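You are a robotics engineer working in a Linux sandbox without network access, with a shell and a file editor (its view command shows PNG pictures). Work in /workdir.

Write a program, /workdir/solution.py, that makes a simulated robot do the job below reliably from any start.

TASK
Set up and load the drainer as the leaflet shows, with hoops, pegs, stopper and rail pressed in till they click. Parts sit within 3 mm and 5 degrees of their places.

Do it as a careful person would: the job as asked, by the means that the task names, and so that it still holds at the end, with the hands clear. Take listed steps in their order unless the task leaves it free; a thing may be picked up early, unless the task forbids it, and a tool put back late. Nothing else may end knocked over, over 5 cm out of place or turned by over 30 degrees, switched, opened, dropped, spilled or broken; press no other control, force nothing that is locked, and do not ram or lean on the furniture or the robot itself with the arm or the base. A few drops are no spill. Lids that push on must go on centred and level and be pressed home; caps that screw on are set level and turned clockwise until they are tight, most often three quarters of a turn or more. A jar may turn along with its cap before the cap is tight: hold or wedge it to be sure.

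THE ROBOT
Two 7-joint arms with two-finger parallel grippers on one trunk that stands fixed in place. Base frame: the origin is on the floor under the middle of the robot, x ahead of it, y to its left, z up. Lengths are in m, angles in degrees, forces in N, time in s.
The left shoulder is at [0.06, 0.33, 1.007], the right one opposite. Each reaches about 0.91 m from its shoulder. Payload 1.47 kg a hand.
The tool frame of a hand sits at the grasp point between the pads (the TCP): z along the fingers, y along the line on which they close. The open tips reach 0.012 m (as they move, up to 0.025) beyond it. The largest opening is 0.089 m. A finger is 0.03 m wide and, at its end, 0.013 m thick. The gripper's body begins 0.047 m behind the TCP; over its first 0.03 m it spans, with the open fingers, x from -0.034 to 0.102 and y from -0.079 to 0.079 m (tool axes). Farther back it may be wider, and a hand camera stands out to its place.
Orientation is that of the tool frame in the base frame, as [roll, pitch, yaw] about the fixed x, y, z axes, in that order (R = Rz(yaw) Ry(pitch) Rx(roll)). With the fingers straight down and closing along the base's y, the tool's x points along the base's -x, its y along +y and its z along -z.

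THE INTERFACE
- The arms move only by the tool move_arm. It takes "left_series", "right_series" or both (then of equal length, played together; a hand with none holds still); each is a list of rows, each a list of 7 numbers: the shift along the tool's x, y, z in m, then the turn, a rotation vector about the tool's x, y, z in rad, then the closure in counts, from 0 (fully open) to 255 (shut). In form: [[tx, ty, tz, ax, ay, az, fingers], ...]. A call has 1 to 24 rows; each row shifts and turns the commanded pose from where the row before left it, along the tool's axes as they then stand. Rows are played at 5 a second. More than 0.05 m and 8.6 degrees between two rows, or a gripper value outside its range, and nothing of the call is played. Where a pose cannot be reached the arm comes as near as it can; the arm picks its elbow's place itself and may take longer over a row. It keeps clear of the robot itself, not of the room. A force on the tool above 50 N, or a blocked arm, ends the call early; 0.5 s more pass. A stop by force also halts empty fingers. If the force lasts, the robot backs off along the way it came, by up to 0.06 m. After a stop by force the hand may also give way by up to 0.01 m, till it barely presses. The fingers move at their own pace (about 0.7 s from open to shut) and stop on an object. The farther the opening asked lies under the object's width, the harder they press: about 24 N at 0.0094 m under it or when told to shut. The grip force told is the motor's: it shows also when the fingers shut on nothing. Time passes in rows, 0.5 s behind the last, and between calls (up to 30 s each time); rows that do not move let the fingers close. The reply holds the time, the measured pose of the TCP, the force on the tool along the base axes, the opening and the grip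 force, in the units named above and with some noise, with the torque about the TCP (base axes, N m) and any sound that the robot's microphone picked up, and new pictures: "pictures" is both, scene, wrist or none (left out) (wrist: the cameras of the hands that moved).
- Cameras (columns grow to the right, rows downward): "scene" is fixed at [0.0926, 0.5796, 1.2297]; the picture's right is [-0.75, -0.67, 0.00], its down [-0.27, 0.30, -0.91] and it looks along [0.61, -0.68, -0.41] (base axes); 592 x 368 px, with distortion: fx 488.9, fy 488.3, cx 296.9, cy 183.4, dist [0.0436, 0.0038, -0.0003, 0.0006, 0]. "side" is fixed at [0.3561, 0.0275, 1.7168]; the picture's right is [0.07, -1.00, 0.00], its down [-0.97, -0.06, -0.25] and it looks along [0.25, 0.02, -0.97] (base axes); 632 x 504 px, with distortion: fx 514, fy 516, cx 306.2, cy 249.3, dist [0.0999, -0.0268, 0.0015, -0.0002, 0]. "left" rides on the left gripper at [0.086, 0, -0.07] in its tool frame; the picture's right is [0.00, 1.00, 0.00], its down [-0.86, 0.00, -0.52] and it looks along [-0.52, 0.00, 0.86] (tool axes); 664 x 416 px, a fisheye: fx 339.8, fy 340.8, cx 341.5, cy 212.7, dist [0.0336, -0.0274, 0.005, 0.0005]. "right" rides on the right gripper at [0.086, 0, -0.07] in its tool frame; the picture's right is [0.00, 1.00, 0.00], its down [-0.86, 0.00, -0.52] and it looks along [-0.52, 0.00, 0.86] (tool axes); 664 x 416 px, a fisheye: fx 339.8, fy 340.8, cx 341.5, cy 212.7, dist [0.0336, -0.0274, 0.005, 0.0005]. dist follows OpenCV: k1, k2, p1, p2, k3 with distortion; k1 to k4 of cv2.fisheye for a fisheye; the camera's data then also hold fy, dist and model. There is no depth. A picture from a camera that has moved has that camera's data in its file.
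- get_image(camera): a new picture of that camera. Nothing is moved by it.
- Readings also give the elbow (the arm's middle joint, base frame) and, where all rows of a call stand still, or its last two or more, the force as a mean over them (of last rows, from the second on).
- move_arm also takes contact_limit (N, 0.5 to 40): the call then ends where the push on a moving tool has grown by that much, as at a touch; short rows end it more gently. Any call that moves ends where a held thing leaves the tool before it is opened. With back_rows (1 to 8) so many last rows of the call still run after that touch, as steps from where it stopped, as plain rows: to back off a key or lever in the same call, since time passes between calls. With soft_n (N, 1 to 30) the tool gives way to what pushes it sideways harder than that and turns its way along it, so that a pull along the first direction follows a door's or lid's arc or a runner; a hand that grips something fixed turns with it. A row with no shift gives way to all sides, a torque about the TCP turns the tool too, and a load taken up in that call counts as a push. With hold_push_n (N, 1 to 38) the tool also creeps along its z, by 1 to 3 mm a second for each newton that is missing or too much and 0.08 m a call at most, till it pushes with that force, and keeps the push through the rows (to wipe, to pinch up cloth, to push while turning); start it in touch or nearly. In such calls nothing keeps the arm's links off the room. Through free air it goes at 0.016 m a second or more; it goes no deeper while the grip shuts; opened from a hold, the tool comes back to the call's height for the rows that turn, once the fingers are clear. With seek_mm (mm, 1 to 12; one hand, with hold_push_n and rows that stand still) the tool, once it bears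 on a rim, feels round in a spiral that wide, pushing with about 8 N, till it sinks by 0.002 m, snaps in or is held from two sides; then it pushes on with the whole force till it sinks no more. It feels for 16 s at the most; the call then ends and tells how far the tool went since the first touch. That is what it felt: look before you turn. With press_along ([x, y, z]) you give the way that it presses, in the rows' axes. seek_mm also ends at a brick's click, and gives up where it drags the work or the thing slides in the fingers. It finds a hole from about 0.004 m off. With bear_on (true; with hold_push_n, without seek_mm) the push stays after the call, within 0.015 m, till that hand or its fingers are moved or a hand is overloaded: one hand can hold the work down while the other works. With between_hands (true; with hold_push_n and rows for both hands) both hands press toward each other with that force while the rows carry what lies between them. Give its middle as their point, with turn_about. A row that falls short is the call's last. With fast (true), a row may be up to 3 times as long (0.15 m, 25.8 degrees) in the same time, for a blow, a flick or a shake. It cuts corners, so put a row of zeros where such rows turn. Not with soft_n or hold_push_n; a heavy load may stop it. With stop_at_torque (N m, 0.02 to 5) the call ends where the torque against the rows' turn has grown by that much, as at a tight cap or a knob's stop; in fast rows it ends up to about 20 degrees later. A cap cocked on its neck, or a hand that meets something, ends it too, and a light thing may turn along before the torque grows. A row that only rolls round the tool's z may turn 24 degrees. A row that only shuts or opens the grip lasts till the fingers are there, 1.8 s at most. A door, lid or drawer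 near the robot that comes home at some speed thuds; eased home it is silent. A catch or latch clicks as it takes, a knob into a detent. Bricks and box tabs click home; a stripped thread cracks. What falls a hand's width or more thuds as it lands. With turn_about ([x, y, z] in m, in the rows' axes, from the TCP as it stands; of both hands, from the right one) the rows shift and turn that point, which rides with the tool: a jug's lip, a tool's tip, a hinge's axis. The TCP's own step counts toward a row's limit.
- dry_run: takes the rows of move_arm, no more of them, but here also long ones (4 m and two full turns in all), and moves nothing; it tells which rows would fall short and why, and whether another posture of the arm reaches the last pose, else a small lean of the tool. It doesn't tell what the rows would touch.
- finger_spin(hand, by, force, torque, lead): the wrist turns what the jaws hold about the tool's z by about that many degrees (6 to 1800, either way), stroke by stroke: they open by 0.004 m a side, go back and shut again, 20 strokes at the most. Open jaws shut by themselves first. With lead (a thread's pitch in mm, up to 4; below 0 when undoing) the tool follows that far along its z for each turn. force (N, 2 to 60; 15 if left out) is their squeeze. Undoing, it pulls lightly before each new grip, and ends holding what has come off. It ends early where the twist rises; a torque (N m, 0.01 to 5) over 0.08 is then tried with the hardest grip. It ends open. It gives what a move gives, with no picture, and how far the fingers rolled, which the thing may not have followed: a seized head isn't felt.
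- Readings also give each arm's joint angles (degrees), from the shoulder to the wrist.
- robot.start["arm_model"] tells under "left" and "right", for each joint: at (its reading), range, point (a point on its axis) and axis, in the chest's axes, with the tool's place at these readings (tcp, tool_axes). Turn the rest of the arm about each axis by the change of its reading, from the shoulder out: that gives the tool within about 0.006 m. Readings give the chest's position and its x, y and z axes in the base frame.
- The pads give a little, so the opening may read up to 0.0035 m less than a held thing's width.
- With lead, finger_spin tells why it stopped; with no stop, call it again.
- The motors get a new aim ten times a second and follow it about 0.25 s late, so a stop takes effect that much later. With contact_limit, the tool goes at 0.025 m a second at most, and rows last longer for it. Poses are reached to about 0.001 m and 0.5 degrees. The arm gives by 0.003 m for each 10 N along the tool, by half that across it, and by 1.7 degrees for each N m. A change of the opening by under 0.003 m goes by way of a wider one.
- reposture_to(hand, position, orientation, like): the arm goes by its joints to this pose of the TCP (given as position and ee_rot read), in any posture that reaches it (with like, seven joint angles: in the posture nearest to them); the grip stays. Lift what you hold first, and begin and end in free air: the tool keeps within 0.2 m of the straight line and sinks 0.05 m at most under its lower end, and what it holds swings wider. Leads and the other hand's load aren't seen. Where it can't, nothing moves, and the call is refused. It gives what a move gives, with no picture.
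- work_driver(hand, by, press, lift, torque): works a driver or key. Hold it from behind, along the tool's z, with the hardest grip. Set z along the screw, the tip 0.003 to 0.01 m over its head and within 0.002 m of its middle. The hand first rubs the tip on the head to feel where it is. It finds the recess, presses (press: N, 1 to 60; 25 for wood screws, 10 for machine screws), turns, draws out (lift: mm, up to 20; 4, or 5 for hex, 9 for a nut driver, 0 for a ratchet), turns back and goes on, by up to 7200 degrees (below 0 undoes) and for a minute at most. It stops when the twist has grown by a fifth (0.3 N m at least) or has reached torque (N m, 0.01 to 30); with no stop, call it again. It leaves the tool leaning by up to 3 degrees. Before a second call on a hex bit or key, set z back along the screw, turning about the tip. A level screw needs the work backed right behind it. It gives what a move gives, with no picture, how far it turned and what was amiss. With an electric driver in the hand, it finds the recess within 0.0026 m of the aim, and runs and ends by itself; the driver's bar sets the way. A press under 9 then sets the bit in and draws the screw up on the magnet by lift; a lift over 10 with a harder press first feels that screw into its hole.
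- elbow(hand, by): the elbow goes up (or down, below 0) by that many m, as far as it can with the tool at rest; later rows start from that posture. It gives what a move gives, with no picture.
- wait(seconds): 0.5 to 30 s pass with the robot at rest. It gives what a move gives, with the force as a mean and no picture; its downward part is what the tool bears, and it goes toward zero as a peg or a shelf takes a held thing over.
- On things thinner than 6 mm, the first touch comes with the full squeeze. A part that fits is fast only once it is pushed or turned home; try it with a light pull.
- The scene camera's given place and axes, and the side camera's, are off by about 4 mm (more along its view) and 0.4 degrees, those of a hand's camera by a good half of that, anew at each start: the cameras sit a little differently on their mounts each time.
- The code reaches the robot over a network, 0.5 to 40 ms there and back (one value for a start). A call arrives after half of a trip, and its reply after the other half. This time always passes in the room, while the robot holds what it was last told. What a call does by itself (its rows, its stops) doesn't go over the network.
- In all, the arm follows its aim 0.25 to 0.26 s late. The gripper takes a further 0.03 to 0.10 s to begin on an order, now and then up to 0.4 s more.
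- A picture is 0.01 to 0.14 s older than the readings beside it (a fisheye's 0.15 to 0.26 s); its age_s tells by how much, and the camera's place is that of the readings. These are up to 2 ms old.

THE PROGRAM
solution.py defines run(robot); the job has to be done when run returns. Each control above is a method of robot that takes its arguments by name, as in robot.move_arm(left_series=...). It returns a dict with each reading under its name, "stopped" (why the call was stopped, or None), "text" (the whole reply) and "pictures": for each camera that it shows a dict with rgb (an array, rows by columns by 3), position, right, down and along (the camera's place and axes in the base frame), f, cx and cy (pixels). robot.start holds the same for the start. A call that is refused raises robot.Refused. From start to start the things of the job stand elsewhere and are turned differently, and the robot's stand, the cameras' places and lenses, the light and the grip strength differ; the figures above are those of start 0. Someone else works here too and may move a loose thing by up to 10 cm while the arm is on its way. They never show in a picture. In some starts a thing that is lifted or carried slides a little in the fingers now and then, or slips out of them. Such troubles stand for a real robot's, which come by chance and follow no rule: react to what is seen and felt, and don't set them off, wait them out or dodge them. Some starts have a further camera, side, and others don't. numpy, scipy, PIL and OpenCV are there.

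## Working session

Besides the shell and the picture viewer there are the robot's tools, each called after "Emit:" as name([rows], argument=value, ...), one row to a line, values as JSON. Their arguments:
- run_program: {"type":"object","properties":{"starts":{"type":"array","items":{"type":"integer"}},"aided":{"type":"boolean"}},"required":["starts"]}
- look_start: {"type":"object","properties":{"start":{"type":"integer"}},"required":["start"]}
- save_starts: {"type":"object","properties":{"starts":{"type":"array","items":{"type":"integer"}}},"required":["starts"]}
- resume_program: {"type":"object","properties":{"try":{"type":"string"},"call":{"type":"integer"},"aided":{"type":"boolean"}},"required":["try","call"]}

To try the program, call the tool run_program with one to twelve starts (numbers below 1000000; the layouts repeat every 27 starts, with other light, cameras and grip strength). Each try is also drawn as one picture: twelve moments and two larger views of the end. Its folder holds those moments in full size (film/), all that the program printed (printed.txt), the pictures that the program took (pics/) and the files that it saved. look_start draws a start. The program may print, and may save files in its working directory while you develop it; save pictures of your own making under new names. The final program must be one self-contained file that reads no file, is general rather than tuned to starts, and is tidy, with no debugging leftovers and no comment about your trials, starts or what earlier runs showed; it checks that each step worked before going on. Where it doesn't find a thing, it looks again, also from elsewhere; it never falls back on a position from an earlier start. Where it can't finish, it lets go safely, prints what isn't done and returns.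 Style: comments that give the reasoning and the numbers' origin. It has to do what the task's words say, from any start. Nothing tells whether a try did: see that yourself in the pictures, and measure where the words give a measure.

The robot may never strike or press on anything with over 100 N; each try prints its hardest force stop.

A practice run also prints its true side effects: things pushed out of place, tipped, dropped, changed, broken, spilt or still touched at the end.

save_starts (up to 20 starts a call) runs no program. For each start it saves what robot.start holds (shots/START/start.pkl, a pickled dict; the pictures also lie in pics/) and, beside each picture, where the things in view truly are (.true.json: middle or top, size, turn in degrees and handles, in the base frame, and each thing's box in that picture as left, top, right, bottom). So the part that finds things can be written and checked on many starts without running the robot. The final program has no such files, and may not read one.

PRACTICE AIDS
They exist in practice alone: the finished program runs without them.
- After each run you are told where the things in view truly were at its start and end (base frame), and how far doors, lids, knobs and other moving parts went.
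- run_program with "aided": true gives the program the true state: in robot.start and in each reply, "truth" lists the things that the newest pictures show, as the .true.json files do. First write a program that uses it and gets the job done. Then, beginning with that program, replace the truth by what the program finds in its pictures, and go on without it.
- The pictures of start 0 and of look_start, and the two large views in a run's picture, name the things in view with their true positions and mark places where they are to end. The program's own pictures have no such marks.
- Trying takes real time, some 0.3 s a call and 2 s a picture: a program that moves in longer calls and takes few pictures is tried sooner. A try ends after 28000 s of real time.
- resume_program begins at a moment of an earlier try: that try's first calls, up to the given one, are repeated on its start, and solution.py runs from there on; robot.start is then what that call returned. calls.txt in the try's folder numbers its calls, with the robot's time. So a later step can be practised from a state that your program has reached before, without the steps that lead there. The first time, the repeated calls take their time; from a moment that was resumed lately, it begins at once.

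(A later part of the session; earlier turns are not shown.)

```bash
cd /workdir && cat src/4_arm.py src/5_moves.py
```

```text
# ---------------------------------------------------------------- the arms

class Trouble(Exception):
    """A step went wrong in a way that a new look and a new try may mend."""


class Arm:
    """One arm: its readings, its kinematics and its moves."""

    # Elbow up, with the wrist bent down, to either side, or up.
    SEEDS = np.radians([(0, 15, 0, 100, q5, q6, 0) for q5, q6 in ((0, 50), (-80, 50), (80, 50), (0, -45))])
    # The arm as balls: from the elbow to the wrist, then wrist, body, camera and fingers.
    FOREARM = np.linspace(0, 1, 5)[:, None]
    HAND = np.array([(0, 0, -0.17), (0, 0.04, -0.08), (0, -0.04, -0.08), (0.08, 0, -0.085),
                     (0, 0.03, -0.01), (0, -0.03, -0.01)])
    RADII = np.array([0.085, 0.075, 0.07, 0.07, 0.075, 0.06, 0.06, 0.06, 0.04, 0.045, 0.045])

    def __init__(self, robot, side):
        start, model = robot.start, robot.start["arm_model"][side]
        chest = pose(np.transpose(start["chest axes"]), start["chest position"])
        self.robot, self.side = robot, side
        self.pivots, self.axes = apply(chest, np.array(model["point"])), unit(model["axis"]) @ chest[:3, :3].T
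        self.zero, self.limits = np.radians(model["at"]), np.radians(model["range"])
        self.tool = chest @ pose(spin(spin_of(np.transpose(model["tool_axes"]))), model["tcp"])
        self.load = self.hold = None        # the thing in the hand, and its pose in the tool frame
        self.closure, self.heard = 0, ""
        self.read(start)
        self.lens = start["pictures"][side]
        camera = np.column_stack([self.lens[axis] for axis in ("right", "down", "along")])
        self.mount = inverse(self.pose) @ pose(spin(spin_of(camera)), self.lens["position"])

    def read(self, reply):
        def reading(name):
            return np.array(reply[f"{self.side}_{name}"], float)

        self.pose = pose(Rotation.from_euler("xyz", reading("ee_rot"), degrees=True).as_matrix(), reading("position"))
        self.joints, self.width = np.radians(reading("joint angles")), float(reading("gripper_width"))
        self.heard += " ".join(text for text in reply["text"].splitlines() if text.startswith("heard"))
        if self.load:
            self.load.pose = self.pose @ self.hold

    @property
    def shape(self):
        return hand_shape(round(self.width / MM))

    def forward(self, joints):
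        """For a stack of postures: the tool's pose and each joint's pivot and axis."""
        turns = spin((joints - self.zero)[..., None] * self.axes)
        links = pose(turns, self.pivots - np.einsum("...ij,...j->...i", turns, self.pivots))
        for i in range(1, 7):
            links[..., i, :, :] = links[..., i - 1, :, :] @ links[..., i, :, :]
        pivots, axes = (np.einsum("...ij,...j->...i", links[..., :3, :3], v) for v in (self.pivots, self.axes))
        return links[..., 6, :, :] @ self.tool, pivots + links[..., :3, 3], axes

    def solve(self, goals, joints, rounds, ease=0.0):
        """Damped least squares, as the robot follows rows; ease draws the elbow upright.

        Gives the joints and whether they reach the goals. 0.3 m weighs turns against shifts.
        """
        for _ in range(rounds):
            tools, pivots, axes = self.forward(joints)
            miss = np.concatenate([(goals - tools)[..., :3, 3], 0.3 * spin_of(goals @ inverse(tools))], -1)
            slopes = np.concatenate([np.cross(axes, tools[..., None, :3, 3] - pivots), 0.3 * axes], -1)
            drift = -ease * joints * (0, 0, 1, 0, 0.15, 0, 0)
            wanted = miss - np.einsum("...i,...ij->...j", drift, slopes)
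            gram = np.swapaxes(slopes, -1, -2) @ slopes + 1e-4 * np.eye(6)
            change = drift + (slopes @ np.linalg.solve(gram, wanted[..., None]))[..., 0]
            joints = joints + change / np.maximum(1, np.abs(change).max(-1, keepdims=True) / 0.5)
        return joints, np.linalg.norm(miss, axis=-1) < 2 * MM

    def strain(self, joints):
        """What a posture costs: joints near their ends, the elbow swung out or nearly straight."""
        spare = np.degrees(np.minimum(joints - self.limits[:, 0], self.limits[:, 1] - joints))
        degrees = np.degrees(joints)
        cost = (2 * np.sum(np.maximum(1 - spare / 45, 0) ** 2, -1) + (degrees[..., 2] / 70) ** 2
                + (degrees[..., 4] / 150) ** 2 + np.maximum((70 - degrees[..., 3]) / 25, 0) ** 2)
        # The arm is at full stretch with the elbow at 28 degrees.
        return np.where((spare.min(-1) > 6) & (degrees[..., 3] > 38), cost, np.inf)

    def postures(self, goals):
        """For each goal a posture from each seed, and its strain (infinite if out of reach)."""
        flat = goals.reshape(-1, 4, 4)
        joints = np.zeros((len(flat), len(self.SEEDS), 7))
        strain = np.full(joints.shape[:2], np.inf)
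        # The wrist is 0.25 m behind the TCP and gets no farther than 0.74 m from the shoulder.
        within = np.linalg.norm(flat[:, :3, 3] - 0.25 * flat[:, :3, 2] - self.pivots[0], axis=1) < 0.74
        chosen = np.flatnonzero(within & (flat[:, 2, 2] < 0.1))
        if len(chosen):
            _, first, copies = np.unique(flat[chosen].reshape(-1, 16).round(2), axis=0,
                                         return_index=True, return_inverse=True)
            found, reached = self.solve(flat[chosen[first], None], np.tile(self.SEEDS, (len(first), 1, 1)), 22, 0.3)
            found = (found + np.pi) % (2 * np.pi) - np.pi
            joints[chosen] = found[copies.ravel()]
            strain[chosen] = np.where(reached, self.strain(found), np.inf)[copies.ravel()]
        return joints.reshape(goals.shape[:-2] + joints.shape[1:]), strain.reshape(goals.shape[:-2] + (-1,))

    def follow(self, path, joints):
        """The postures that the arm will take along a path, or None if it cannot keep to it."""
        track = []
        for goal in path:
            joints, reached = self.solve(goal, joints, 4)
            # The robot slows down for a joint that has far to go; 25 degrees in a row is a wrist flip.
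            if not reached or np.isinf(self.strain(joints)) or (track and np.abs(joints - track[-1]).max() > 0.44):
                return None
            track.append(joints)
        return np.array(track)

    def balls(self, joints):
        tools, pivots, _ = self.forward(np.atleast_2d(joints))
        forearm = pivots[:, None, 3] + self.FOREARM * (pivots[:, None, 4] - pivots[:, None, 3])
        return np.concatenate([forearm, apply(tools, self.HAND)], 1)

    def distance_to(self, other, joints):
        """How near this arm comes, in any of the postures, to the other arm and what they hold."""
        mine, theirs = self.balls(joints), other.balls(other.joints)[0]
        least = (np.linalg.norm(mine[:, :, None] - theirs, axis=-1) - self.RADII[:, None] - self.RADII).min()
        if self.load:
            middles = apply(self.forward(np.atleast_2d(joints))[0] @ self.hold, self.load.shape.middle)
            least = min(least, (np.linalg.norm(middles - theirs, axis=-1) - self.RADII).min() - self.load.shape.radius)
        if other.load:
            least = min(least, (np.linalg.norm(mine - other.load.middle, axis=-1) - self.RADII).min()
                        - other.load.shape.radius)
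        return least

    def command(self, rows, **options):
        """Play rows of six numbers; gives the reply."""
        rows = np.column_stack([rows, np.full(len(rows), self.closure)]).tolist()
        reply = self.robot.move_arm(**{self.side + "_series": rows}, **options)
        self.read(reply)
        if self.load and self.width < self.gripped - 2.5 * MM:
            raise Trouble(f"the {self.load.kind.name} has left the {self.side} hand")
        return reply

    def play(self, path, **options):
        """Move through the poses, a row for each; tells whether the arm was stopped on the way.

        The rows are reckoned from where the tool is measured to be, so what
        the arm has fallen short by is made up for in the next move.
        """
        steps = inverse(np.concatenate([[self.pose], path[:-1]])) @ path
        rows = np.column_stack([steps[:, :3, 3], spin_of(steps)])
        return any(self.command(rows[i:i + 24], **options)["stopped"] for i in range(0, len(rows), 24))

    def move(self, path):
        """Follow a path through free air."""
        # Friction in the joints leaves the tool up to 3 mm short; more means that something is in the way.
        if self.play(path) or apart(self.pose, path[-1])[0] > 10 * MM:
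            raise Trouble(f"the {self.side} arm did not get where it was sent")

    def feel(self, goal, force=4.0):
        """Move straight to a pose, slowly; tells whether a touch ended the move."""
        return self.play(line(self.pose, goal, 5 * MM, 2), contact_limit=force)

    def steady(self, goal, within):
        """Work the tool onto a pose against the joints' friction; tells whether it touched something."""
        for _ in range(6):
            distance, angle = apart(self.pose, goal)
            if distance < within and angle < 0.5:
                break
            # A full correction makes the arm hunt about the goal, so go only three quarters of the way.
            aim = pose(spin(0.75 * spin_of(goal @ inverse(self.pose))) @ self.pose[:3, :3],
                       0.75 * goal[:3, 3] + 0.25 * self.pose[:3, 3])
            if self.feel(aim):
                return True
        return False

    def jaws(self, opening):
        """Set the opening; the counts are evenly spread over the 89 mm."""
        closure = max(round(255 * (1 - opening / 0.0889)), 0)
        if closure != self.closure:
            self.closure = closure
            self.command(np.zeros((2, 6)))

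    def take(self, thing, hold):
        self.load, self.hold, self.gripped = thing, hold, self.width
        thing.pose = self.pose @ hold

    def let_go(self, opening):
        self.load = None
        self.jaws(opening)

    def reposture(self, goal, joints):
        orientation = Rotation.from_matrix(goal[:3, :3]).as_euler("xyz", degrees=True)
        try:
            self.read(self.robot.reposture_to(hand=self.side, position=goal[:3, 3].tolist(),
                                              orientation=orientation.tolist(), like=np.degrees(joints).tolist()))
        except self.robot.Refused as refusal:
            raise Trouble(f"the {self.side} arm cannot change its posture") from refusal


# ---------------------------------------------------------------- planning and moving

DOWN = about(EX, 180)       # fingers down, camera on the far side
BACK_OFF, RISE = 0.025, 0.045   # the hand leaves a grip along its fingers, then upward
SPARE_TO_TAKE, SPARE_TO_LEAVE = (12 * MM, 7 * MM), 7 * MM    # opening beyond the part's width
# How far the finger tips reach past the gripped point, and what a shallow grip costs.
DEPTHS = [(12 * MM, 0), (9 * MM, 0.1), (6 * MM, 0.3), (4 * MM, 0.6), (3 * MM, 0.9), (2 * MM, 1.4)]


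def hover_over(tool):
    return shifted(tool @ at(z=-BACK_OFF), RISE * EZ)


def aimed(eyes, target, headings):
    """Camera poses at the eyes that look at the target; the picture's top points to the heading."""
    along = unit(np.asarray(target) - eyes)
    right = unit(np.cross(along, spin(np.radians(headings)[..., None] * EZ)[..., 0]))
    return pose(np.stack(np.broadcast_arrays(right, np.cross(along, right), along), -1), eyes)


def effort(a, b):
    """What it costs to go from one posture to another; a quarter turn of one joint costs 0.4."""
    return 0.16 * np.sum((a - b) ** 2, -1)


class Grip:
    """A planned way to hold a thing: hold is the thing's pose in the tool frame."""

    def __init__(self, arm, hold, width, spare, posture, cost):
        self.arm, self.hold, self.width, self.spare = arm, hold, width, spare
        self.posture, self.cost = posture, cost


class Mover:
    """Moves the two arms among the things that are known."""

    def __init__(self, robot):
        self.robot = robot
        self.arms = [Arm(robot, side) for side in ("left", "right")]
        self.things, self.room = [], []

    def other(self, arm):
        return self.arms[arm is self.arms[0]]

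    def obstacles(self, but=None):
        return [thing for thing in self.things + self.room if thing is not but]

    def route(self, arm, start, joints, goal, posture, hand, load=None, hold=None):
        """The lowest way up, across and down that is clear: its poses and postures, or None.

        On the way across the tool turns as it would if every joint went evenly
        to its new angle. That takes the way round that the joints' ranges allow.
        """
        step, turn, margin = (0.03, 6, 0.014) if load else (0.04, 7.5, 0.022)
        turns = arm.forward(np.linspace(joints, posture, 21))[0]
        count = int(max(np.linalg.norm((goal - start)[:2, 3]) / step, 20 * apart(turns[:-1], turns[1:])[1].max() / turn)) + 2
        level = pose(arm.forward(np.linspace(joints, posture, count))[0][:, :3, :3],
                     np.linspace(start[:3, 3], goal[:3, 3], count) * (1, 1, 0))
        level[0, :3, :3], level[-1, :3, :3] = start[:3, :3], goal[:3, :3]
        obstacles = self.obstacles(load)
        for lift in (0, 0.02, 0.045, 0.07, 0.10, 0.14, 0.18):
            across = shifted(level, (max(start[2, 3], goal[2, 3]) + lift) * EZ)
            if gaps(hand, across, obstacles, margin).min() < margin:
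                continue
            if load and gaps(load.shape, across @ hold, obstacles, margin).min() < margin:
                continue
            # The repeated poses at both corners keep the lagging arm from cutting them.
            path = np.concatenate([line(start, across[0], step, turn), across, across[-1:],
                                   line(across[-1], goal, step, turn)])
            track = arm.follow(path, joints)
            if track is None:
                return None
            forearm = arm.balls(track)[:, :len(arm.FOREARM)].reshape(-1, 3)
            if all(t.shape.nearest(apply(inverse(t.pose), forearm), 0.08) >= 0.08 for t in obstacles):
                return path, track
        return None

    def make_way(self, arm, track):
        """Send the other arm away if this one would come within 3 cm of it."""
        if arm.distance_to(self.other(arm), track) < 0.03 and not self.other(arm).load:
            self.park(self.other(arm))

    def follow_route(self, arm, path, track):
        self.make_way(arm, track)
        arm.move(path)

    def rest_pose(self, arm):
        """Before its own shoulder, well above the table and out of the other arm's way."""
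        return at(0.42, np.sign(arm.pivots[0, 1]) * 0.42, 1.05) @ about(EY, -15) @ DOWN

    def park(self, arm):
        rest = self.rest_pose(arm)
        postures, strains = arm.postures(rest)
        way = self.route(arm, arm.pose, arm.joints, rest, postures[np.argmin(strains)], arm.shape)
        if way and arm.distance_to(self.other(arm), way[1]) > 0:
            arm.move(way[0])
        else:
            self.withdraw(arm)
            arm.reposture(rest, postures[np.argmin(strains)])

    def withdraw(self, arm):
        """Straight up and back to the arm's place of rest, without turning the tool."""
        raised = shifted(arm.pose, max(0.97 - arm.pose[2, 3], 0) * EZ)
        back = pose(arm.pose[:3, :3], self.rest_pose(arm)[:3, 3])
        arm.play(np.concatenate([line(arm.pose, raised), line(raised, back)]))

    def travel(self, arm, goal, posture):
        """Bring an empty hand to a pose, in about the given posture."""
        way = self.route(arm, arm.pose, arm.joints, goal, posture, arm.shape)
        if not way or np.degrees(np.abs(way[1][-1] - posture)).max() > 25:
            # Rows cannot set the elbow; that takes a move by the joints, away from the table.
            outward = unit((goal[:3, 3] - arm.pivots[0]) * (1, 1, 0))
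            gate, joints = pose(goal[:3, :3], arm.pivots[0] + 0.48 * outward + 0.04 * EZ), posture
            for station in line(goal, gate):
                joints = arm.solve(station, joints, 4)[0]
            self.withdraw(arm)
            self.make_way(arm, np.linspace(arm.joints, joints, 20))
            arm.reposture(gate, joints)
            way = self.route(arm, arm.pose, arm.joints, goal, posture, arm.shape)
            if not way:
                raise Trouble(f"the {arm.side} arm finds no way")
        self.follow_route(arm, *way)

    def clearance(self, tool, width, spare, thing):
        """How near the hand comes to other things at a grip: open on the way there, shut above it."""
        rises = np.array([0, 0.02, 0.045, 0.08])[:, None] * EZ
        way_in = np.concatenate([[tool @ at(z=-BACK_OFF / 2)], shifted(tool @ at(z=-BACK_OFF), rises)])
        obstacles, least = self.obstacles(thing), 8 * MM
        for opening, places in ((width + spare, tool[None]), (width, shifted(tool, rises)), (width + spare, way_in)):
            if least > 0:
                least = gaps(hand_shape(round(opening / MM)), places, obstacles, least).min()
        return least

    def plan(self, thing, goals, lift, extra=0.0):
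        """The best grip with which one arm can carry a thing to one of the goals, or None.

        lift is the offset from a goal at which the carrying ends; extra is a
        cost for each goal. Reach is worked out for all grips at once, the slower
        collision checks only for those that may still beat the best so far.
        """
        kind, options = thing.kind, []
        nominal = kind.frames @ at(z=-0.015)
        for arm in self.arms:
            first, before = arm.postures(thing.pose @ nominal)
            last, after = arm.postures(goals[:, None] @ nominal)
            costs = before[:, :, None] + after[:, :, None] + effort(first[:, :, None], last[:, :, None])
            costs = costs.reshape(*costs.shape[:2], -1)
            least = costs.min(-1) + kind.costs + np.reshape(extra, (-1, 1))
            for k, g in np.argwhere(np.isfinite(least)):
                i, j = divmod(np.argmin(costs[k, g]), len(arm.SEEDS))
                options.append((least[k, g], arm, goals[k], g, first[g, i], last[k, g, j]))
        known = {}

        def squeeze(tool, width, spare):
            """What it costs to bring the hand that close to things; under 1 mm is too close."""
            key = (tool.round(4) + 0.0).tobytes(), width, spare
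            if key not in known:
                gap = self.clearance(tool, width, spare, thing)
                known[key] = 1.5 * (1 - gap / (8 * MM)) ** 2 if gap > 1 * MM else np.inf
            return known[key]

        best, failures = None, 0
        for cost, arm, goal, g, first, last in sorted(options, key=lambda option: option[0]):
            bound, choice, width = best.cost - 0.05 if best else np.inf, None, kind.widths[g]
            if cost >= bound or failures > 25:
                break
            for (depth, shallow), (narrow, spare) in itertools.product(DEPTHS, enumerate(SPARE_TO_TAKE)):
                hold = at(z=tip_reach(width) - depth) @ inverse(kind.frames[g])
                total = cost + shallow + 0.4 * narrow
                if total < bound:
                    total += squeeze(thing.pose @ inverse(hold), width, spare)
                if total < bound:
                    total += squeeze(goal @ inverse(hold), width, SPARE_TO_LEAVE)
                if total < bound and all(hand_shape(round((width + s) / MM)).nearest(apply(hold, kind.shape.points), MM)
                                         >= MM for s in (spare, SPARE_TO_LEAVE)):
                    bound, choice = total, Grip(arm, hold, width, spare, None, total)
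            if choice:
                tool = thing.pose @ inverse(choice.hold)
                first = arm.solve(tool, first, 6)[0]
                approach = arm.follow(line(tool, hover_over(tool)), first)
                if approach is not None and self.carriage(arm, tool, first, thing, choice.hold, width, goal, last, lift):
                    choice.posture, best = approach[-1], choice
                else:
                    failures += 1
        return best

    def carriage(self, arm, tool, joints, thing, hold, width, goal, posture, lift):
        """The route of a held thing to its place above the goal, if the arm can also finish from there."""
        final = goal @ inverse(hold)
        above = shifted(final, lift)
        way = self.route(arm, tool, joints, above, arm.solve(above, posture, 8)[0],
                         hand_shape(round(width / MM)), thing, hold)
        if way and arm.follow(np.concatenate([line(above, final), line(final, hover_over(final))]), way[1][-1]) is not None:
            return way
        return None

    def carry(self, arm, goals, lift):
        """Carry what the arm holds to above the easiest of the goals; gives that goal."""
        finals = goals @ inverse(arm.hold)
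        postures, strains = arm.postures(finals)
        costs = strains + effort(postures, arm.joints)
        ways = []
        for k in np.argsort(costs.min(1)):
            if np.isinf(costs[k].min()) or (ways and costs[k].min() > min(w[0] for w in ways)):
                break
            gap = self.clearance(finals[k], arm.width, SPARE_TO_LEAVE, arm.load)
            way = gap > 0 and self.carriage(arm, arm.pose, arm.joints, arm.load, arm.hold, arm.width,
                                            goals[k], postures[k, np.argmin(costs[k])], lift)
            if way:
                ways.append((costs[k].min() + 1.5 * (1 - gap / (8 * MM)) ** 2, k, way))
        if not ways:
            raise Trouble(f"there is no way to carry the {arm.load.kind.name}")
        _, k, way = min(ways)
        self.follow_route(arm, *way)
        return goals[k]

    def hands(self):
        return [(arm.shape, arm.pose) for arm in self.arms]

    def vantage(self, arm, points, but, others):
        """The best pose from which an arm's camera sees the points: (cost, tool, posture).

        It should differ in direction from the other cameras' (a list of
        places), since one view says little about distance along its own line.
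        """
        target = points.mean(0)
        ways = [(about(EZ, heading) @ about(EY, slope))[:3, 2]
                for heading in range(0, 360, 30) for slope in (15, 35, 55)]
        eyes = target + np.concatenate([np.array(ways) * distance for distance in (0.24, 0.32)])
        tools = aimed(eyes[:, None], target, np.arange(0, 360, 30)).reshape(-1, 4, 4) @ inverse(arm.mount)
        tools = tools[tools[:, 2, 2] < -0.45]
        postures, strains = arm.postures(tools)
        costs = 0.6 * strains + 2 * effort(postures, arm.joints) + 0.4      # 0.4: for moving at all
        postures = np.vstack([arm.joints, postures[np.arange(len(tools)), costs.argmin(1)]])
        tools, costs = np.concatenate([[arm.pose], tools]), np.r_[0, costs.min(1)]
        rays = (tools @ arm.mount)[:, :3, 3] - target
        costs += (np.linalg.norm(rays, axis=1) / 0.3) ** 2
        for place in others:
            costs += 3 * (unit(rays) @ unit(place - target)) ** 4
        partner = self.other(arm)
        blockers = [(t.shape, t.pose) for t in self.things if t is not but]
        best = (np.inf, None, None)
        for i in np.argsort(costs):
            if costs[i] >= best[0]:
                break
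            if partner.load and arm.distance_to(partner, postures[i]) < 0.05:
                continue
            if gaps(arm.shape, tools[i:i + 1], self.obstacles(), 0.04)[0] < 0.04:
                continue
            sight = Sight(arm, tools[i], [(arm.shape, tools[i]), (partner.shape, partner.pose)])
            total = costs[i] + 5 * (1 - sight.shows(points, blockers).mean())
            if total < best[0]:
                best = (total, tools[i], postures[i])
        return best

    def look(self, *arms):
        """A picture from each of the arms. A still row first: a picture is up to 0.26 s old."""
        reply = self.robot.move_arm(pictures="wrist", **{a.side + "_series": [[0] * 6 + [a.closure]] for a in arms})
        for arm in self.arms:
            arm.read(reply)
        return [View(reply["pictures"][arm.side]["rgb"], arm, self.hands()) for arm in arms]
```

```bash
cd /workdir && cat src/6_job.py
```

```text
# ---------------------------------------------------------------- finding things

# Where the left camera stands, the point on the table that it looks at, and
# the heading of its picture's top; mirrored for the right. The headings differ
# so that an error in a camera's mount cannot pass for a shift of the base.
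SURVEY = [((0.53, 0.10, 1.05), (0.66, 0.04), -140), ((0.75, 0.04, 1.05), (0.68, 0.02), -60),
          ((0.79, 0.27, 1.04), (0.72, 0.23), 0), ((0.60, 0.38, 1.06), (0.65, 0.28), 60)]
# Tall things first: once known, they explain what they hide and what looks like the others.
PARTS = [(SAUCERS, 2), (GLASSES, 2), (RAILS, 1), (HOOPS, 3), (CUPS, 1), (PEGS, 2), (DIVIDERS, 1), (STOPPERS, 1)]
GOOD_MATCH = 0.5            # a part in its true pose gets 0.6 to 0.9; its look-alikes seldom get 0.5


class Finder(Mover):
    """Finds the things, and keeps track of them."""

    def __init__(self, robot):
        super().__init__(robot)
        self.board, self.holders = None, {}     # holders: thing -> what it has been put into

    def all_of(self, kind):
        return [thing for thing in self.things if thing.kind is kind]

    def survey(self):
        """Find the base, calibrate both cameras on it, then find the board and the parts."""
        start = [View(self.robot.start["pictures"][arm.side]["rgb"], arm, self.hands()) for arm in self.arms]
        views = []
        for shift in (0, -0.08):
            for arm, side in zip(self.arms, (1, -1)):
                for eye, target, heading in SURVEY:
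                    camera = aimed(np.add(eye, (shift, 0, -shift)) * (1, side, 1),
                                   (target[0], target[1] * side, 0.75), heading * side)
                    tool = camera @ inverse(arm.mount)
                    postures, strains = arm.postures(tool)
                    self.travel(arm, tool, postures[np.argmin(strains + effort(postures, arm.joints))])
                    views += self.look(arm)
            if self.calibrate(start, views):
                break
        else:
            raise Trouble("the base and the parts board are nowhere to be seen")
        corners = apply(self.board.pose, BOARD.corners)
        search = Search(views, corners.min(0) - 0.06, corners.max(0) + 0.06, 2 * MM)
        for kind, count in PARTS:
            self.identify(kind, count, search, kind.stances[:1], (0, -BOARD_THICKNESS))
        for kind, count in PARTS:
            for _ in range(count - len(self.all_of(kind))):
                self.identify(kind, 1, search, kind.stances, (0, -BOARD_THICKNESS)) or self.seek(kind)

    def calibrate(self, start, views):
        """The base is large and rich in edges, so it shows how the cameras really sit."""
        search, mounts = Search(views, (0.4, -0.6), (0.95, 0.6), 5 * MM), [arm.mount for arm in self.arms]
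        for guess in search.guesses(TRAY, TRAY.stances, np.arange(0.70, 0.81, 0.01), 3):
            base = Thing(TRAY, guess)
            fit({base: doubt(6, (0.3, 0.3, 2))}, views, [], 14)
            for window in (12, 5):
                found = fit({base: doubt(3, (0.3, 0.3, 1))}, start + views, [], window, self.arms)
            if match(found) > 0.6:
                boards = [Thing(PARTS_BOARD, guess) for guess in
                          search.guesses(PARTS_BOARD, [UPRIGHT], [base.pose[2, 3]], 3)]
                self.board = max(boards, key=lambda board: match(
                    fit({board: doubt((5, 5, 0.05), (0.01, 0.01, 1.5))}, views, [base], 14)))
                self.things, self.room = [base, self.board], [Thing(SURROUNDINGS, self.board.pose)]
                return True
            for arm, mount in zip(self.arms, mounts):
                arm.mount = mount
        return False

    def merit(self, thing, views, spread, window):
        """Fit a guess and tell how well edges and colour bear it out; 0 if they do not."""
        edges = match(fit({thing: spread}, views, self.things, window))
        colour = tint(thing, views, self.things)
        core = apply(thing.pose, thing.kind.core)
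        taken = any(t.shape.nearest(apply(inverse(t.pose), core), MM) < -MM
                    or t.kind is thing.kind and np.linalg.norm(t.middle - thing.middle) < 10 * MM
                    for t in self.things)
        # A saucer's only colour is a thin blue rim.
        pale = colour < (0.12 if thing.kind is SAUCERS else 0.24)
        return 0 if taken or pale or edges < GOOD_MATCH else edges * np.sqrt(colour)

    def identify(self, kind, count, search, stances, heights):
        """Add up to count things of a kind to what is known; heights are in mm above the board."""
        guesses = search.guesses(kind, stances, self.board.pose[2, 3] + np.array(heights) * MM, count + 5)
        things = [Thing(kind, guess) for guess in guesses]
        merits = [self.merit(thing, search.views, doubt(3, 3), 8) for thing in things]
        if not any(merits):
            # It may lie askew, over an edge or on another thing: tip the best guesses all ways.
            for guess, heading in itertools.product(guesses[:2], range(0, 360, 60)):
                top = apply(guess, kind.shape.middle) + kind.shape.radius / 2 * EZ
                things.append(Thing(kind, at(*top) @ about(about(EZ, heading)[:3, 0], 11) @ at(*-top) @ guess))
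                fit({things[-1]: doubt(6, 7)}, search.views, self.things, 14)
                merits.append(self.merit(things[-1], search.views, doubt(2, 3), 6))
        added = []
        for i in np.argsort(merits)[::-1]:
            if merits[i] and len(added) < count and self.merit(things[i], search.views, doubt(1, 1), 4):
                added.append(things[i])
                self.things.append(things[i])
        return added

    def look_round(self, spot, count=3):
        """Pictures of a spot on the table from different sides, by the hands that are free."""
        points = spot + lattice((-0.07, 0, 0.07), (-0.07, 0, 0.07), (0,))
        points[:, 2] = self.board.pose[2, 3] + 0.03
        views = []
        for _ in range(count):
            others = [view.camera[:3, 3] for view in views]
            choices = {arm: self.vantage(arm, points, None, others) for arm in self.arms if not arm.load}
            arm = min(choices, key=lambda a: choices[a][0])
            if np.isfinite(choices[arm][0]):
                self.travel(arm, *choices[arm][1:])
                views += self.look(arm)
        return views

    def seek(self, kind, near=None):
        """Look for a thing: where it was last, then all along the board. Gives it, or None."""
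        spots = list(apply(self.board.pose, lattice((0.27, 0, -0.27), (0.06, -0.08), (0,))))
        if near is not None:
            spots = [near] + sorted(spots, key=lambda spot: np.linalg.norm(spot - near))
        for spot in spots:
            views = self.look_round(spot)
            search = Search(views, spot - 0.15, spot + 0.15, 2 * MM)
            for thing in self.identify(kind, 1, search, kind.stances, (-BOARD_THICKNESS, 0, FLOOR)):
                return thing
        return None

    def put(self, thing, place):
        """Give a thing a new pose; what it holds goes along."""
        for part in [part for part, holder in self.holders.items() if holder is thing]:
            self.put(part, place @ inverse(thing.pose) @ part.pose)
        thing.pose = place

    def confirm(self, thing, views, spreads):
        """Refit a thing, with growing doubt, till the views bear it out; tells whether they do."""
        first = thing.pose
        for spread, window in spreads:
            good = match(fit({thing: spread}, views, self.things, window)) > GOOD_MATCH
            place, thing.pose = thing.pose, first
            if good:
                self.put(thing, place)
                return True
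        return False

    def still_there(self, thing, views):
        """Whether a thing rests about where it is thought to. It keeps its height and tilt."""
        return self.confirm(thing, views, [(doubt((1.5, 1.5, 0.5), (0.7, 0.7, 1.5)), 10),
                                           (doubt((5, 5, 1.5), (3, 3, 6)), 24)])

    def find_again(self, thing):
        """Look for a thing that is not where it should be."""
        parts = [part for part in self.holders if part is not thing and self.root(part) is thing]
        self.things = [t for t in self.things if t is not thing and t not in parts]
        self.holders.pop(thing, None)
        found = self.seek(thing.kind, thing.middle)
        if found:
            self.put(thing, found.pose)
            self.things[self.things.index(found)] = thing
            self.things += parts

    def root(self, thing):
        return self.root(self.holders[thing]) if thing in self.holders else thing

    def audit(self, views, but):
        """Make sure that no loose thing in full view has been moved by someone else."""
        for thing in list(self.things):
            if thing in (but, self.board) or thing in self.holders:
                continue
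            found = traces([thing], views, self.things)
            if sum(t.weight.sum() for t in found) > 10 and match(found) < 0.25 and not self.still_there(thing, views):
                self.find_again(thing)
                raise Trouble(f"the {thing.kind.name} was not where it had been")


# ---------------------------------------------------------------- the job

class Step:
    """One part to be put in its place.

    place is its pose in the frame of its holder. entry lists the offsets (mm)
    by which it gets there: at the first it is measured, well clear of
    everything, and from the last it goes straight down. within (mm) is how
    closely it must be aimed.
    """

    def __init__(self, kind, holder, place, entry, within, clicks=False):
        self.kind, self.holder, self.place, self.clicks = kind, holder, place, clicks
        self.entry, self.within = np.array(entry) * MM, within * MM
        self.part = None


def socket(kind, spot, depth):
    return Step(kind, TRAY, at(*np.array([*spot, FLOOR]) * MM), [(0, 0, depth + 16), (0, 0, depth + 3)], 0.6, True)


def leaflet():
    """The leaflet's steps 2 to 9; step 1 is the base as it stands."""
    return ([socket(HOOPS, slot, 12) for slot in HOOP_SLOTS]
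            + [socket(PEGS, spot, 12) for spot in PEG_SOCKETS]
            + [socket(STOPPERS, DRAIN, 8), socket(RAILS, RAIL_SLOT, 12)]
            # The hook lies on the top bar, the cup's wall 1.5 mm from the bars. The cup
            # comes down well away from them and moves over once its foot is past.
            + [Step(CUPS, RAILS, at(-19.7 * MM, 0, 27 * MM), [(-15, 0, 30), (-6, 0, 18), (-1, 0, 16)], 0.8),
               Step(DIVIDERS, CUPS, at(-6.5 * MM, 0, 3 * MM), [(0, 0, 100), (0, 0, 86)], 0.3)]
            # A saucer stands on the two ledges, its back 1.7 mm from a hoop. The one farther
            # from the pegs goes first, as the hand leans toward the pegs.
            + [Step(SAUCERS, TRAY, at((x - 7.3) * MM, 0, 81.4 * MM) @ about(EY, 90), [(0, 0, 82), (0, 0, 68)], 0.7)
               for x in (-95, -65)]
            + [Step(GLASSES, TRAY, at(*np.array([*spot, FLOOR]) * MM), [(0, 0, 75), (0, 0, 18)], 0.7)
               for spot in PEG_SOCKETS])


class Job(Finder):
    """Carries out the leaflet."""

    def __init__(self, robot):
        super().__init__(robot)
        self.steps = leaflet()

    def holder_of(self, step):
        holders = self.all_of(step.holder) or [self.seek(step.holder)]
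        if not holders[0]:
            raise Trouble(f"the {step.holder.name} is nowhere to be seen")
        return holders[0]

    def goal_of(self, step):
        """The part's goal, and the offsets of its entry, in the base frame."""
        holder = self.holder_of(step).pose
        if step.holder is RAILS:
            # The rail looks the same either way round; the cup hangs on the side of the pegs.
            holder = min(holder @ RAILS.twins, key=lambda twin: apart(twin, self.all_of(TRAY)[0].pose)[1])
        return holder @ step.place, step.entry @ holder[:3, :3].T

    def fetch(self, thing, grip):
        """Look at the thing once more from close by, then grip it."""
        arm, planned = grip.arm, thing.pose
        self.travel(arm, hover_over(thing.pose @ inverse(grip.hold)), grip.posture)
        arm.jaws(grip.width + grip.spare)
        views = self.look(arm)
        if not self.still_there(thing, views):
            arm.jaws(1)
            self.find_again(thing)
            raise Trouble(f"the {thing.kind.name} was not where it had been")
        self.audit(views, thing)
        tool = thing.pose @ inverse(grip.hold)
        if thing.misfit(planned)[0] > 4 * MM or thing.misfit(planned)[1] > 6:
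            raise Trouble(f"the {thing.kind.name} has shifted")
        touched = arm.feel(tool @ at(z=-BACK_OFF)) or arm.feel(tool @ at(z=-4 * MM)) or arm.steady(tool, 0.8 * MM)
        if touched and apart(arm.pose, tool)[0] > 2.5 * MM:
            self.leave(arm)
            raise Trouble(f"the hand met something on its way to the {thing.kind.name}")
        arm.jaws(0)
        # The pads give, so the opening may read up to 3.5 mm under the part's width.
        if not max(grip.width - 4 * MM, 1.2 * MM) < arm.width < grip.width + 3 * MM:
            arm.jaws(grip.width + grip.spare)
            self.leave(arm)
            raise Trouble(f"the fingers did not close well on the {thing.kind.name}")
        self.holders.pop(thing, None)
        arm.take(thing, grip.hold)

    def leave(self, arm):
        back = arm.pose @ at(z=-BACK_OFF)
        arm.move(np.concatenate([line(arm.pose, back, 9 * MM), line(back, shifted(back, RISE * EZ), 0.025)]))

    def watch(self, arm):
        """Bring the other arm to where its camera sees what this one holds; gives the arms that look."""
        thing, observer = arm.load, self.other(arm)
        points = apply(thing.pose, thing.shape.points[::len(thing.shape.points) // 60])
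        cost, tool, posture = self.vantage(observer, points, thing, [(arm.pose @ arm.mount)[:3, 3]])
        if np.isinf(cost):
            return [arm]
        if apart(observer.pose, tool)[0] > MM:
            self.travel(observer, tool, posture)
        return [arm, observer]

    def measure(self, arm, step, lookers):
        """Find the held thing in the fingers, and its holder; gives how far the thing had slid."""
        thing, holder, views = arm.load, self.holder_of(step), self.look(*lookers)
        believed, axes = thing.pose, arm.pose[:3, :3]
        lever = thing.middle - apply(arm.pose, 0.015 * EZ)
        # The pads fix it along the line on which they close, but it can slide and turn between them.
        if not self.confirm(thing, views, [(doubt((2, 0.4, 2), (1, 2, 1), axes, lever), 10),
                                           (doubt((6, 0.8, 6), (3, 8, 3), axes, lever), 30)]):
            raise Trouble(f"the {thing.kind.name} cannot be made out in the hand")
        arm.hold = inverse(arm.pose) @ thing.pose
        if holder is not self.board and not self.still_there(holder, views):
            raise Trouble(f"the {holder.kind.name} is not where it had been")
        return np.linalg.norm(apply(thing.pose, thing.shape.corners) - apply(believed, thing.shape.corners), axis=1).max()

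    def height_left(self, arm, step):
        return arm.load.pose[2, 3] - self.goal_of(step)[0][2, 3]

    def lower(self, arm, step, aside):
        """Aim the held thing and let it down till it bears; tells whether it got to its seat."""
        goal, entry = self.goal_of(step)
        final = shifted(arm.load.twin_of(goal) @ inverse(arm.hold), aside)
        for offset in entry[1:]:
            if arm.feel(shifted(final, offset + 2 * MM * EZ)):
                return False
        if arm.steady(shifted(final, entry[-1]), step.within):
            return False
        # Short rows where it enters and where it lands, for the arm stops 0.25 s late.
        heights = entry[-1][2] - np.r_[np.arange(2, 15, 2), np.arange(19, 120, 5)] * MM
        heights = np.r_[heights[heights > 5 * MM], np.arange(4, -9, -2) * MM]
        arm.play(shifted(final, heights[:, None] * EZ), contact_limit=3)
        return self.height_left(arm, step) < 3.5 * MM

    def press(self, arm, seated):
        """Press the held part home; tells whether it clicked. It takes 8 to 10 N."""
        if seated and "snap" not in arm.heard:
            arm.play(line(arm.pose, shifted(arm.pose, -0.022 * EZ), 3 * MM), contact_limit=13)
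        if "snap" not in arm.heard:
            arm.command(np.zeros((5, 6)), hold_push_n=20, seek_mm=3, press_along=(-arm.pose[2, :3]).tolist())
        return "snap" in arm.heard

    def deliver(self, arm, step):
        """Carry the held thing to its place, set it down and let go; gives the arms that saw it."""
        goal, entry = self.goal_of(step)
        self.carry(arm, goal @ step.kind.twins, entry[0])
        lookers, arm.heard = self.watch(arm), ""
        for aside in (0, 0, 0.7, -0.7, 1.4, -1.4):
            self.measure(arm, step, lookers)
            above = shifted(arm.pose, 0)
            seated = self.lower(arm, step, aside * MM * self.goal_of(step)[0][:3, 1])
            if self.press(arm, seated) if step.clicks else seated:
                break
            arm.move(line(arm.pose, shifted(arm.pose, (above - arm.pose)[2, 3] * EZ), 0.01))
            arm.move(line(arm.pose, above, 0.01))
        else:
            raise Trouble(f"the {step.kind.name} will not go into its place")
        arm.let_go(arm.width + SPARE_TO_LEAVE)
        self.leave(arm)
        return lookers

    def check(self, thing, step, views):
        """Measure a part in its place against the task's 3 mm and 5 degrees."""
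        holder = self.holder_of(step)
        self.still_there(holder, views)
        if not self.confirm(thing, views, [(doubt(1.5, 2), 10), (doubt(5, 6), 24)]):
            self.find_again(thing)
        distance, angle = thing.misfit(self.goal_of(step)[0])
        if thing not in self.things or distance > 3 * MM or angle > 5:
            raise Trouble(f"the {thing.kind.name} is {distance / MM:.1f} mm and {angle:.0f} degrees off its place")
        self.holders[thing], step.part = holder, thing
        print(f"{thing.kind.name}: in place, {distance / MM:.1f} mm and {angle:.1f} degrees off")

    def free_places(self, kind, stances, count):
        """Poses in which a thing can rest on the board with the most room round it."""
        spots = self.board.pose @ pose(place=lattice(np.arange(-0.26, 0.27, 0.02), np.arange(-0.08, 0.03, 0.02), (0,)))
        others = [t for t in self.things if t.kind is not kind or t in self.holders]
        points = np.vstack([apply(t.pose, t.shape.points) for t in others])
        points = points[points[:, 2] > self.board.pose[2, 3] + 3 * MM]
        room = np.array([np.linalg.norm(points[:, :2] - spot[:2, 3], axis=1).min() for spot in spots])
        places = []
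        for _ in range(count):
            spot = spots[np.argmax(room)]
            room[apart(spots, spot)[0] < 0.08] = 0
            places += [spot @ about(EZ, heading) @ stance for stance in stances for heading in range(0, 360, 30)]
        return np.array(places)

    def resting_step(self, kind, place):
        return Step(kind, PARTS_BOARD, inverse(self.board.pose) @ place, [(0, 0, 22), (0, 0, 8)], 1.5)

    def do(self, step):
        """One try at a step."""
        goal, entry = self.goal_of(step)
        loose = [t for t in self.all_of(step.kind) if t not in self.holders] or [self.seek(step.kind)]
        if not loose[0]:
            raise Trouble(f"no {step.kind.name} is to be seen")
        plans = {thing: self.plan(thing, goal @ step.kind.twins, entry[0]) for thing in loose}
        plans = {thing: grip for thing, grip in plans.items() if grip}
        if not plans:
            return self.turn_round(loose[0], step)
        thing = min(plans, key=lambda t: plans[t].cost)
        self.fetch(thing, plans[thing])
        lookers = self.deliver(plans[thing].arm, step)
        self.check(thing, step, self.look(*lookers))

    def turn_round(self, thing, step):
        """No single grip serves both ends: lay the thing down so that one does."""
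        goal, entry = self.goal_of(step)
        places, lies = self.free_places(thing.kind, thing.kind.stances[:2], 2), thing.pose
        extra = np.full(len(places), np.inf)
        for i, place in enumerate(places):
            thing.pose = place
            if gaps(thing.shape, shifted(place, 5 * MM * EZ)[None], self.obstacles(thing), 4 * MM)[0] >= 4 * MM:
                onward = self.plan(thing, goal @ step.kind.twins, entry[0])
                extra[i] = onward.cost if onward else np.inf
        thing.pose = lies
        grip = self.plan(thing, places, 0.022 * EZ, extra)
        if not grip:
            raise Trouble(f"no grip on the {thing.kind.name} is within reach")
        self.fetch(thing, grip)
        self.lay_down(grip.arm, places[extra < extra.min() + 2])

    def lay_down(self, arm, places):
        thing = arm.load
        step = self.resting_step(thing.kind, self.carry(arm, places, 0.022 * EZ))
        self.lower(arm, step, 0)
        arm.let_go(arm.width + SPARE_TO_LEAVE)
        self.leave(arm)

    def recover(self):
        """Get both hands empty and clear, and find what they have lost."""
        for arm in self.arms:
            thing = arm.load
            if thing and arm.width < arm.gripped - 2.5 * MM:
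                arm.let_go(1)
                arm.play(line(arm.pose, shifted(arm.pose, 0.05 * EZ)))
                self.find_again(thing)
            elif thing:
                self.lay_down(arm, self.free_places(thing.kind, thing.kind.stances[:2], 3))

    def work(self):
        self.survey()
        for step in self.steps:
            for _ in range(6):
                try:
                    self.recover()
                    self.do(step)
                except Trouble as trouble:
                    print(f"{step.kind.name}: {trouble}")
                if step.part:
                    break
            else:
                return

    def finish(self):
        self.recover()
        for arm in self.arms:
            self.park(arm)


def run(robot):
    job = Job(robot)
    for stage in (job.work, job.finish):
        try:
            stage()
        except Trouble as trouble:
            print(trouble)
    undone = [step.kind.name for step in job.steps if not step.part]
    print("Not done: " + ", ".join(undone) if undone else "The drainer is set up and loaded.")
```

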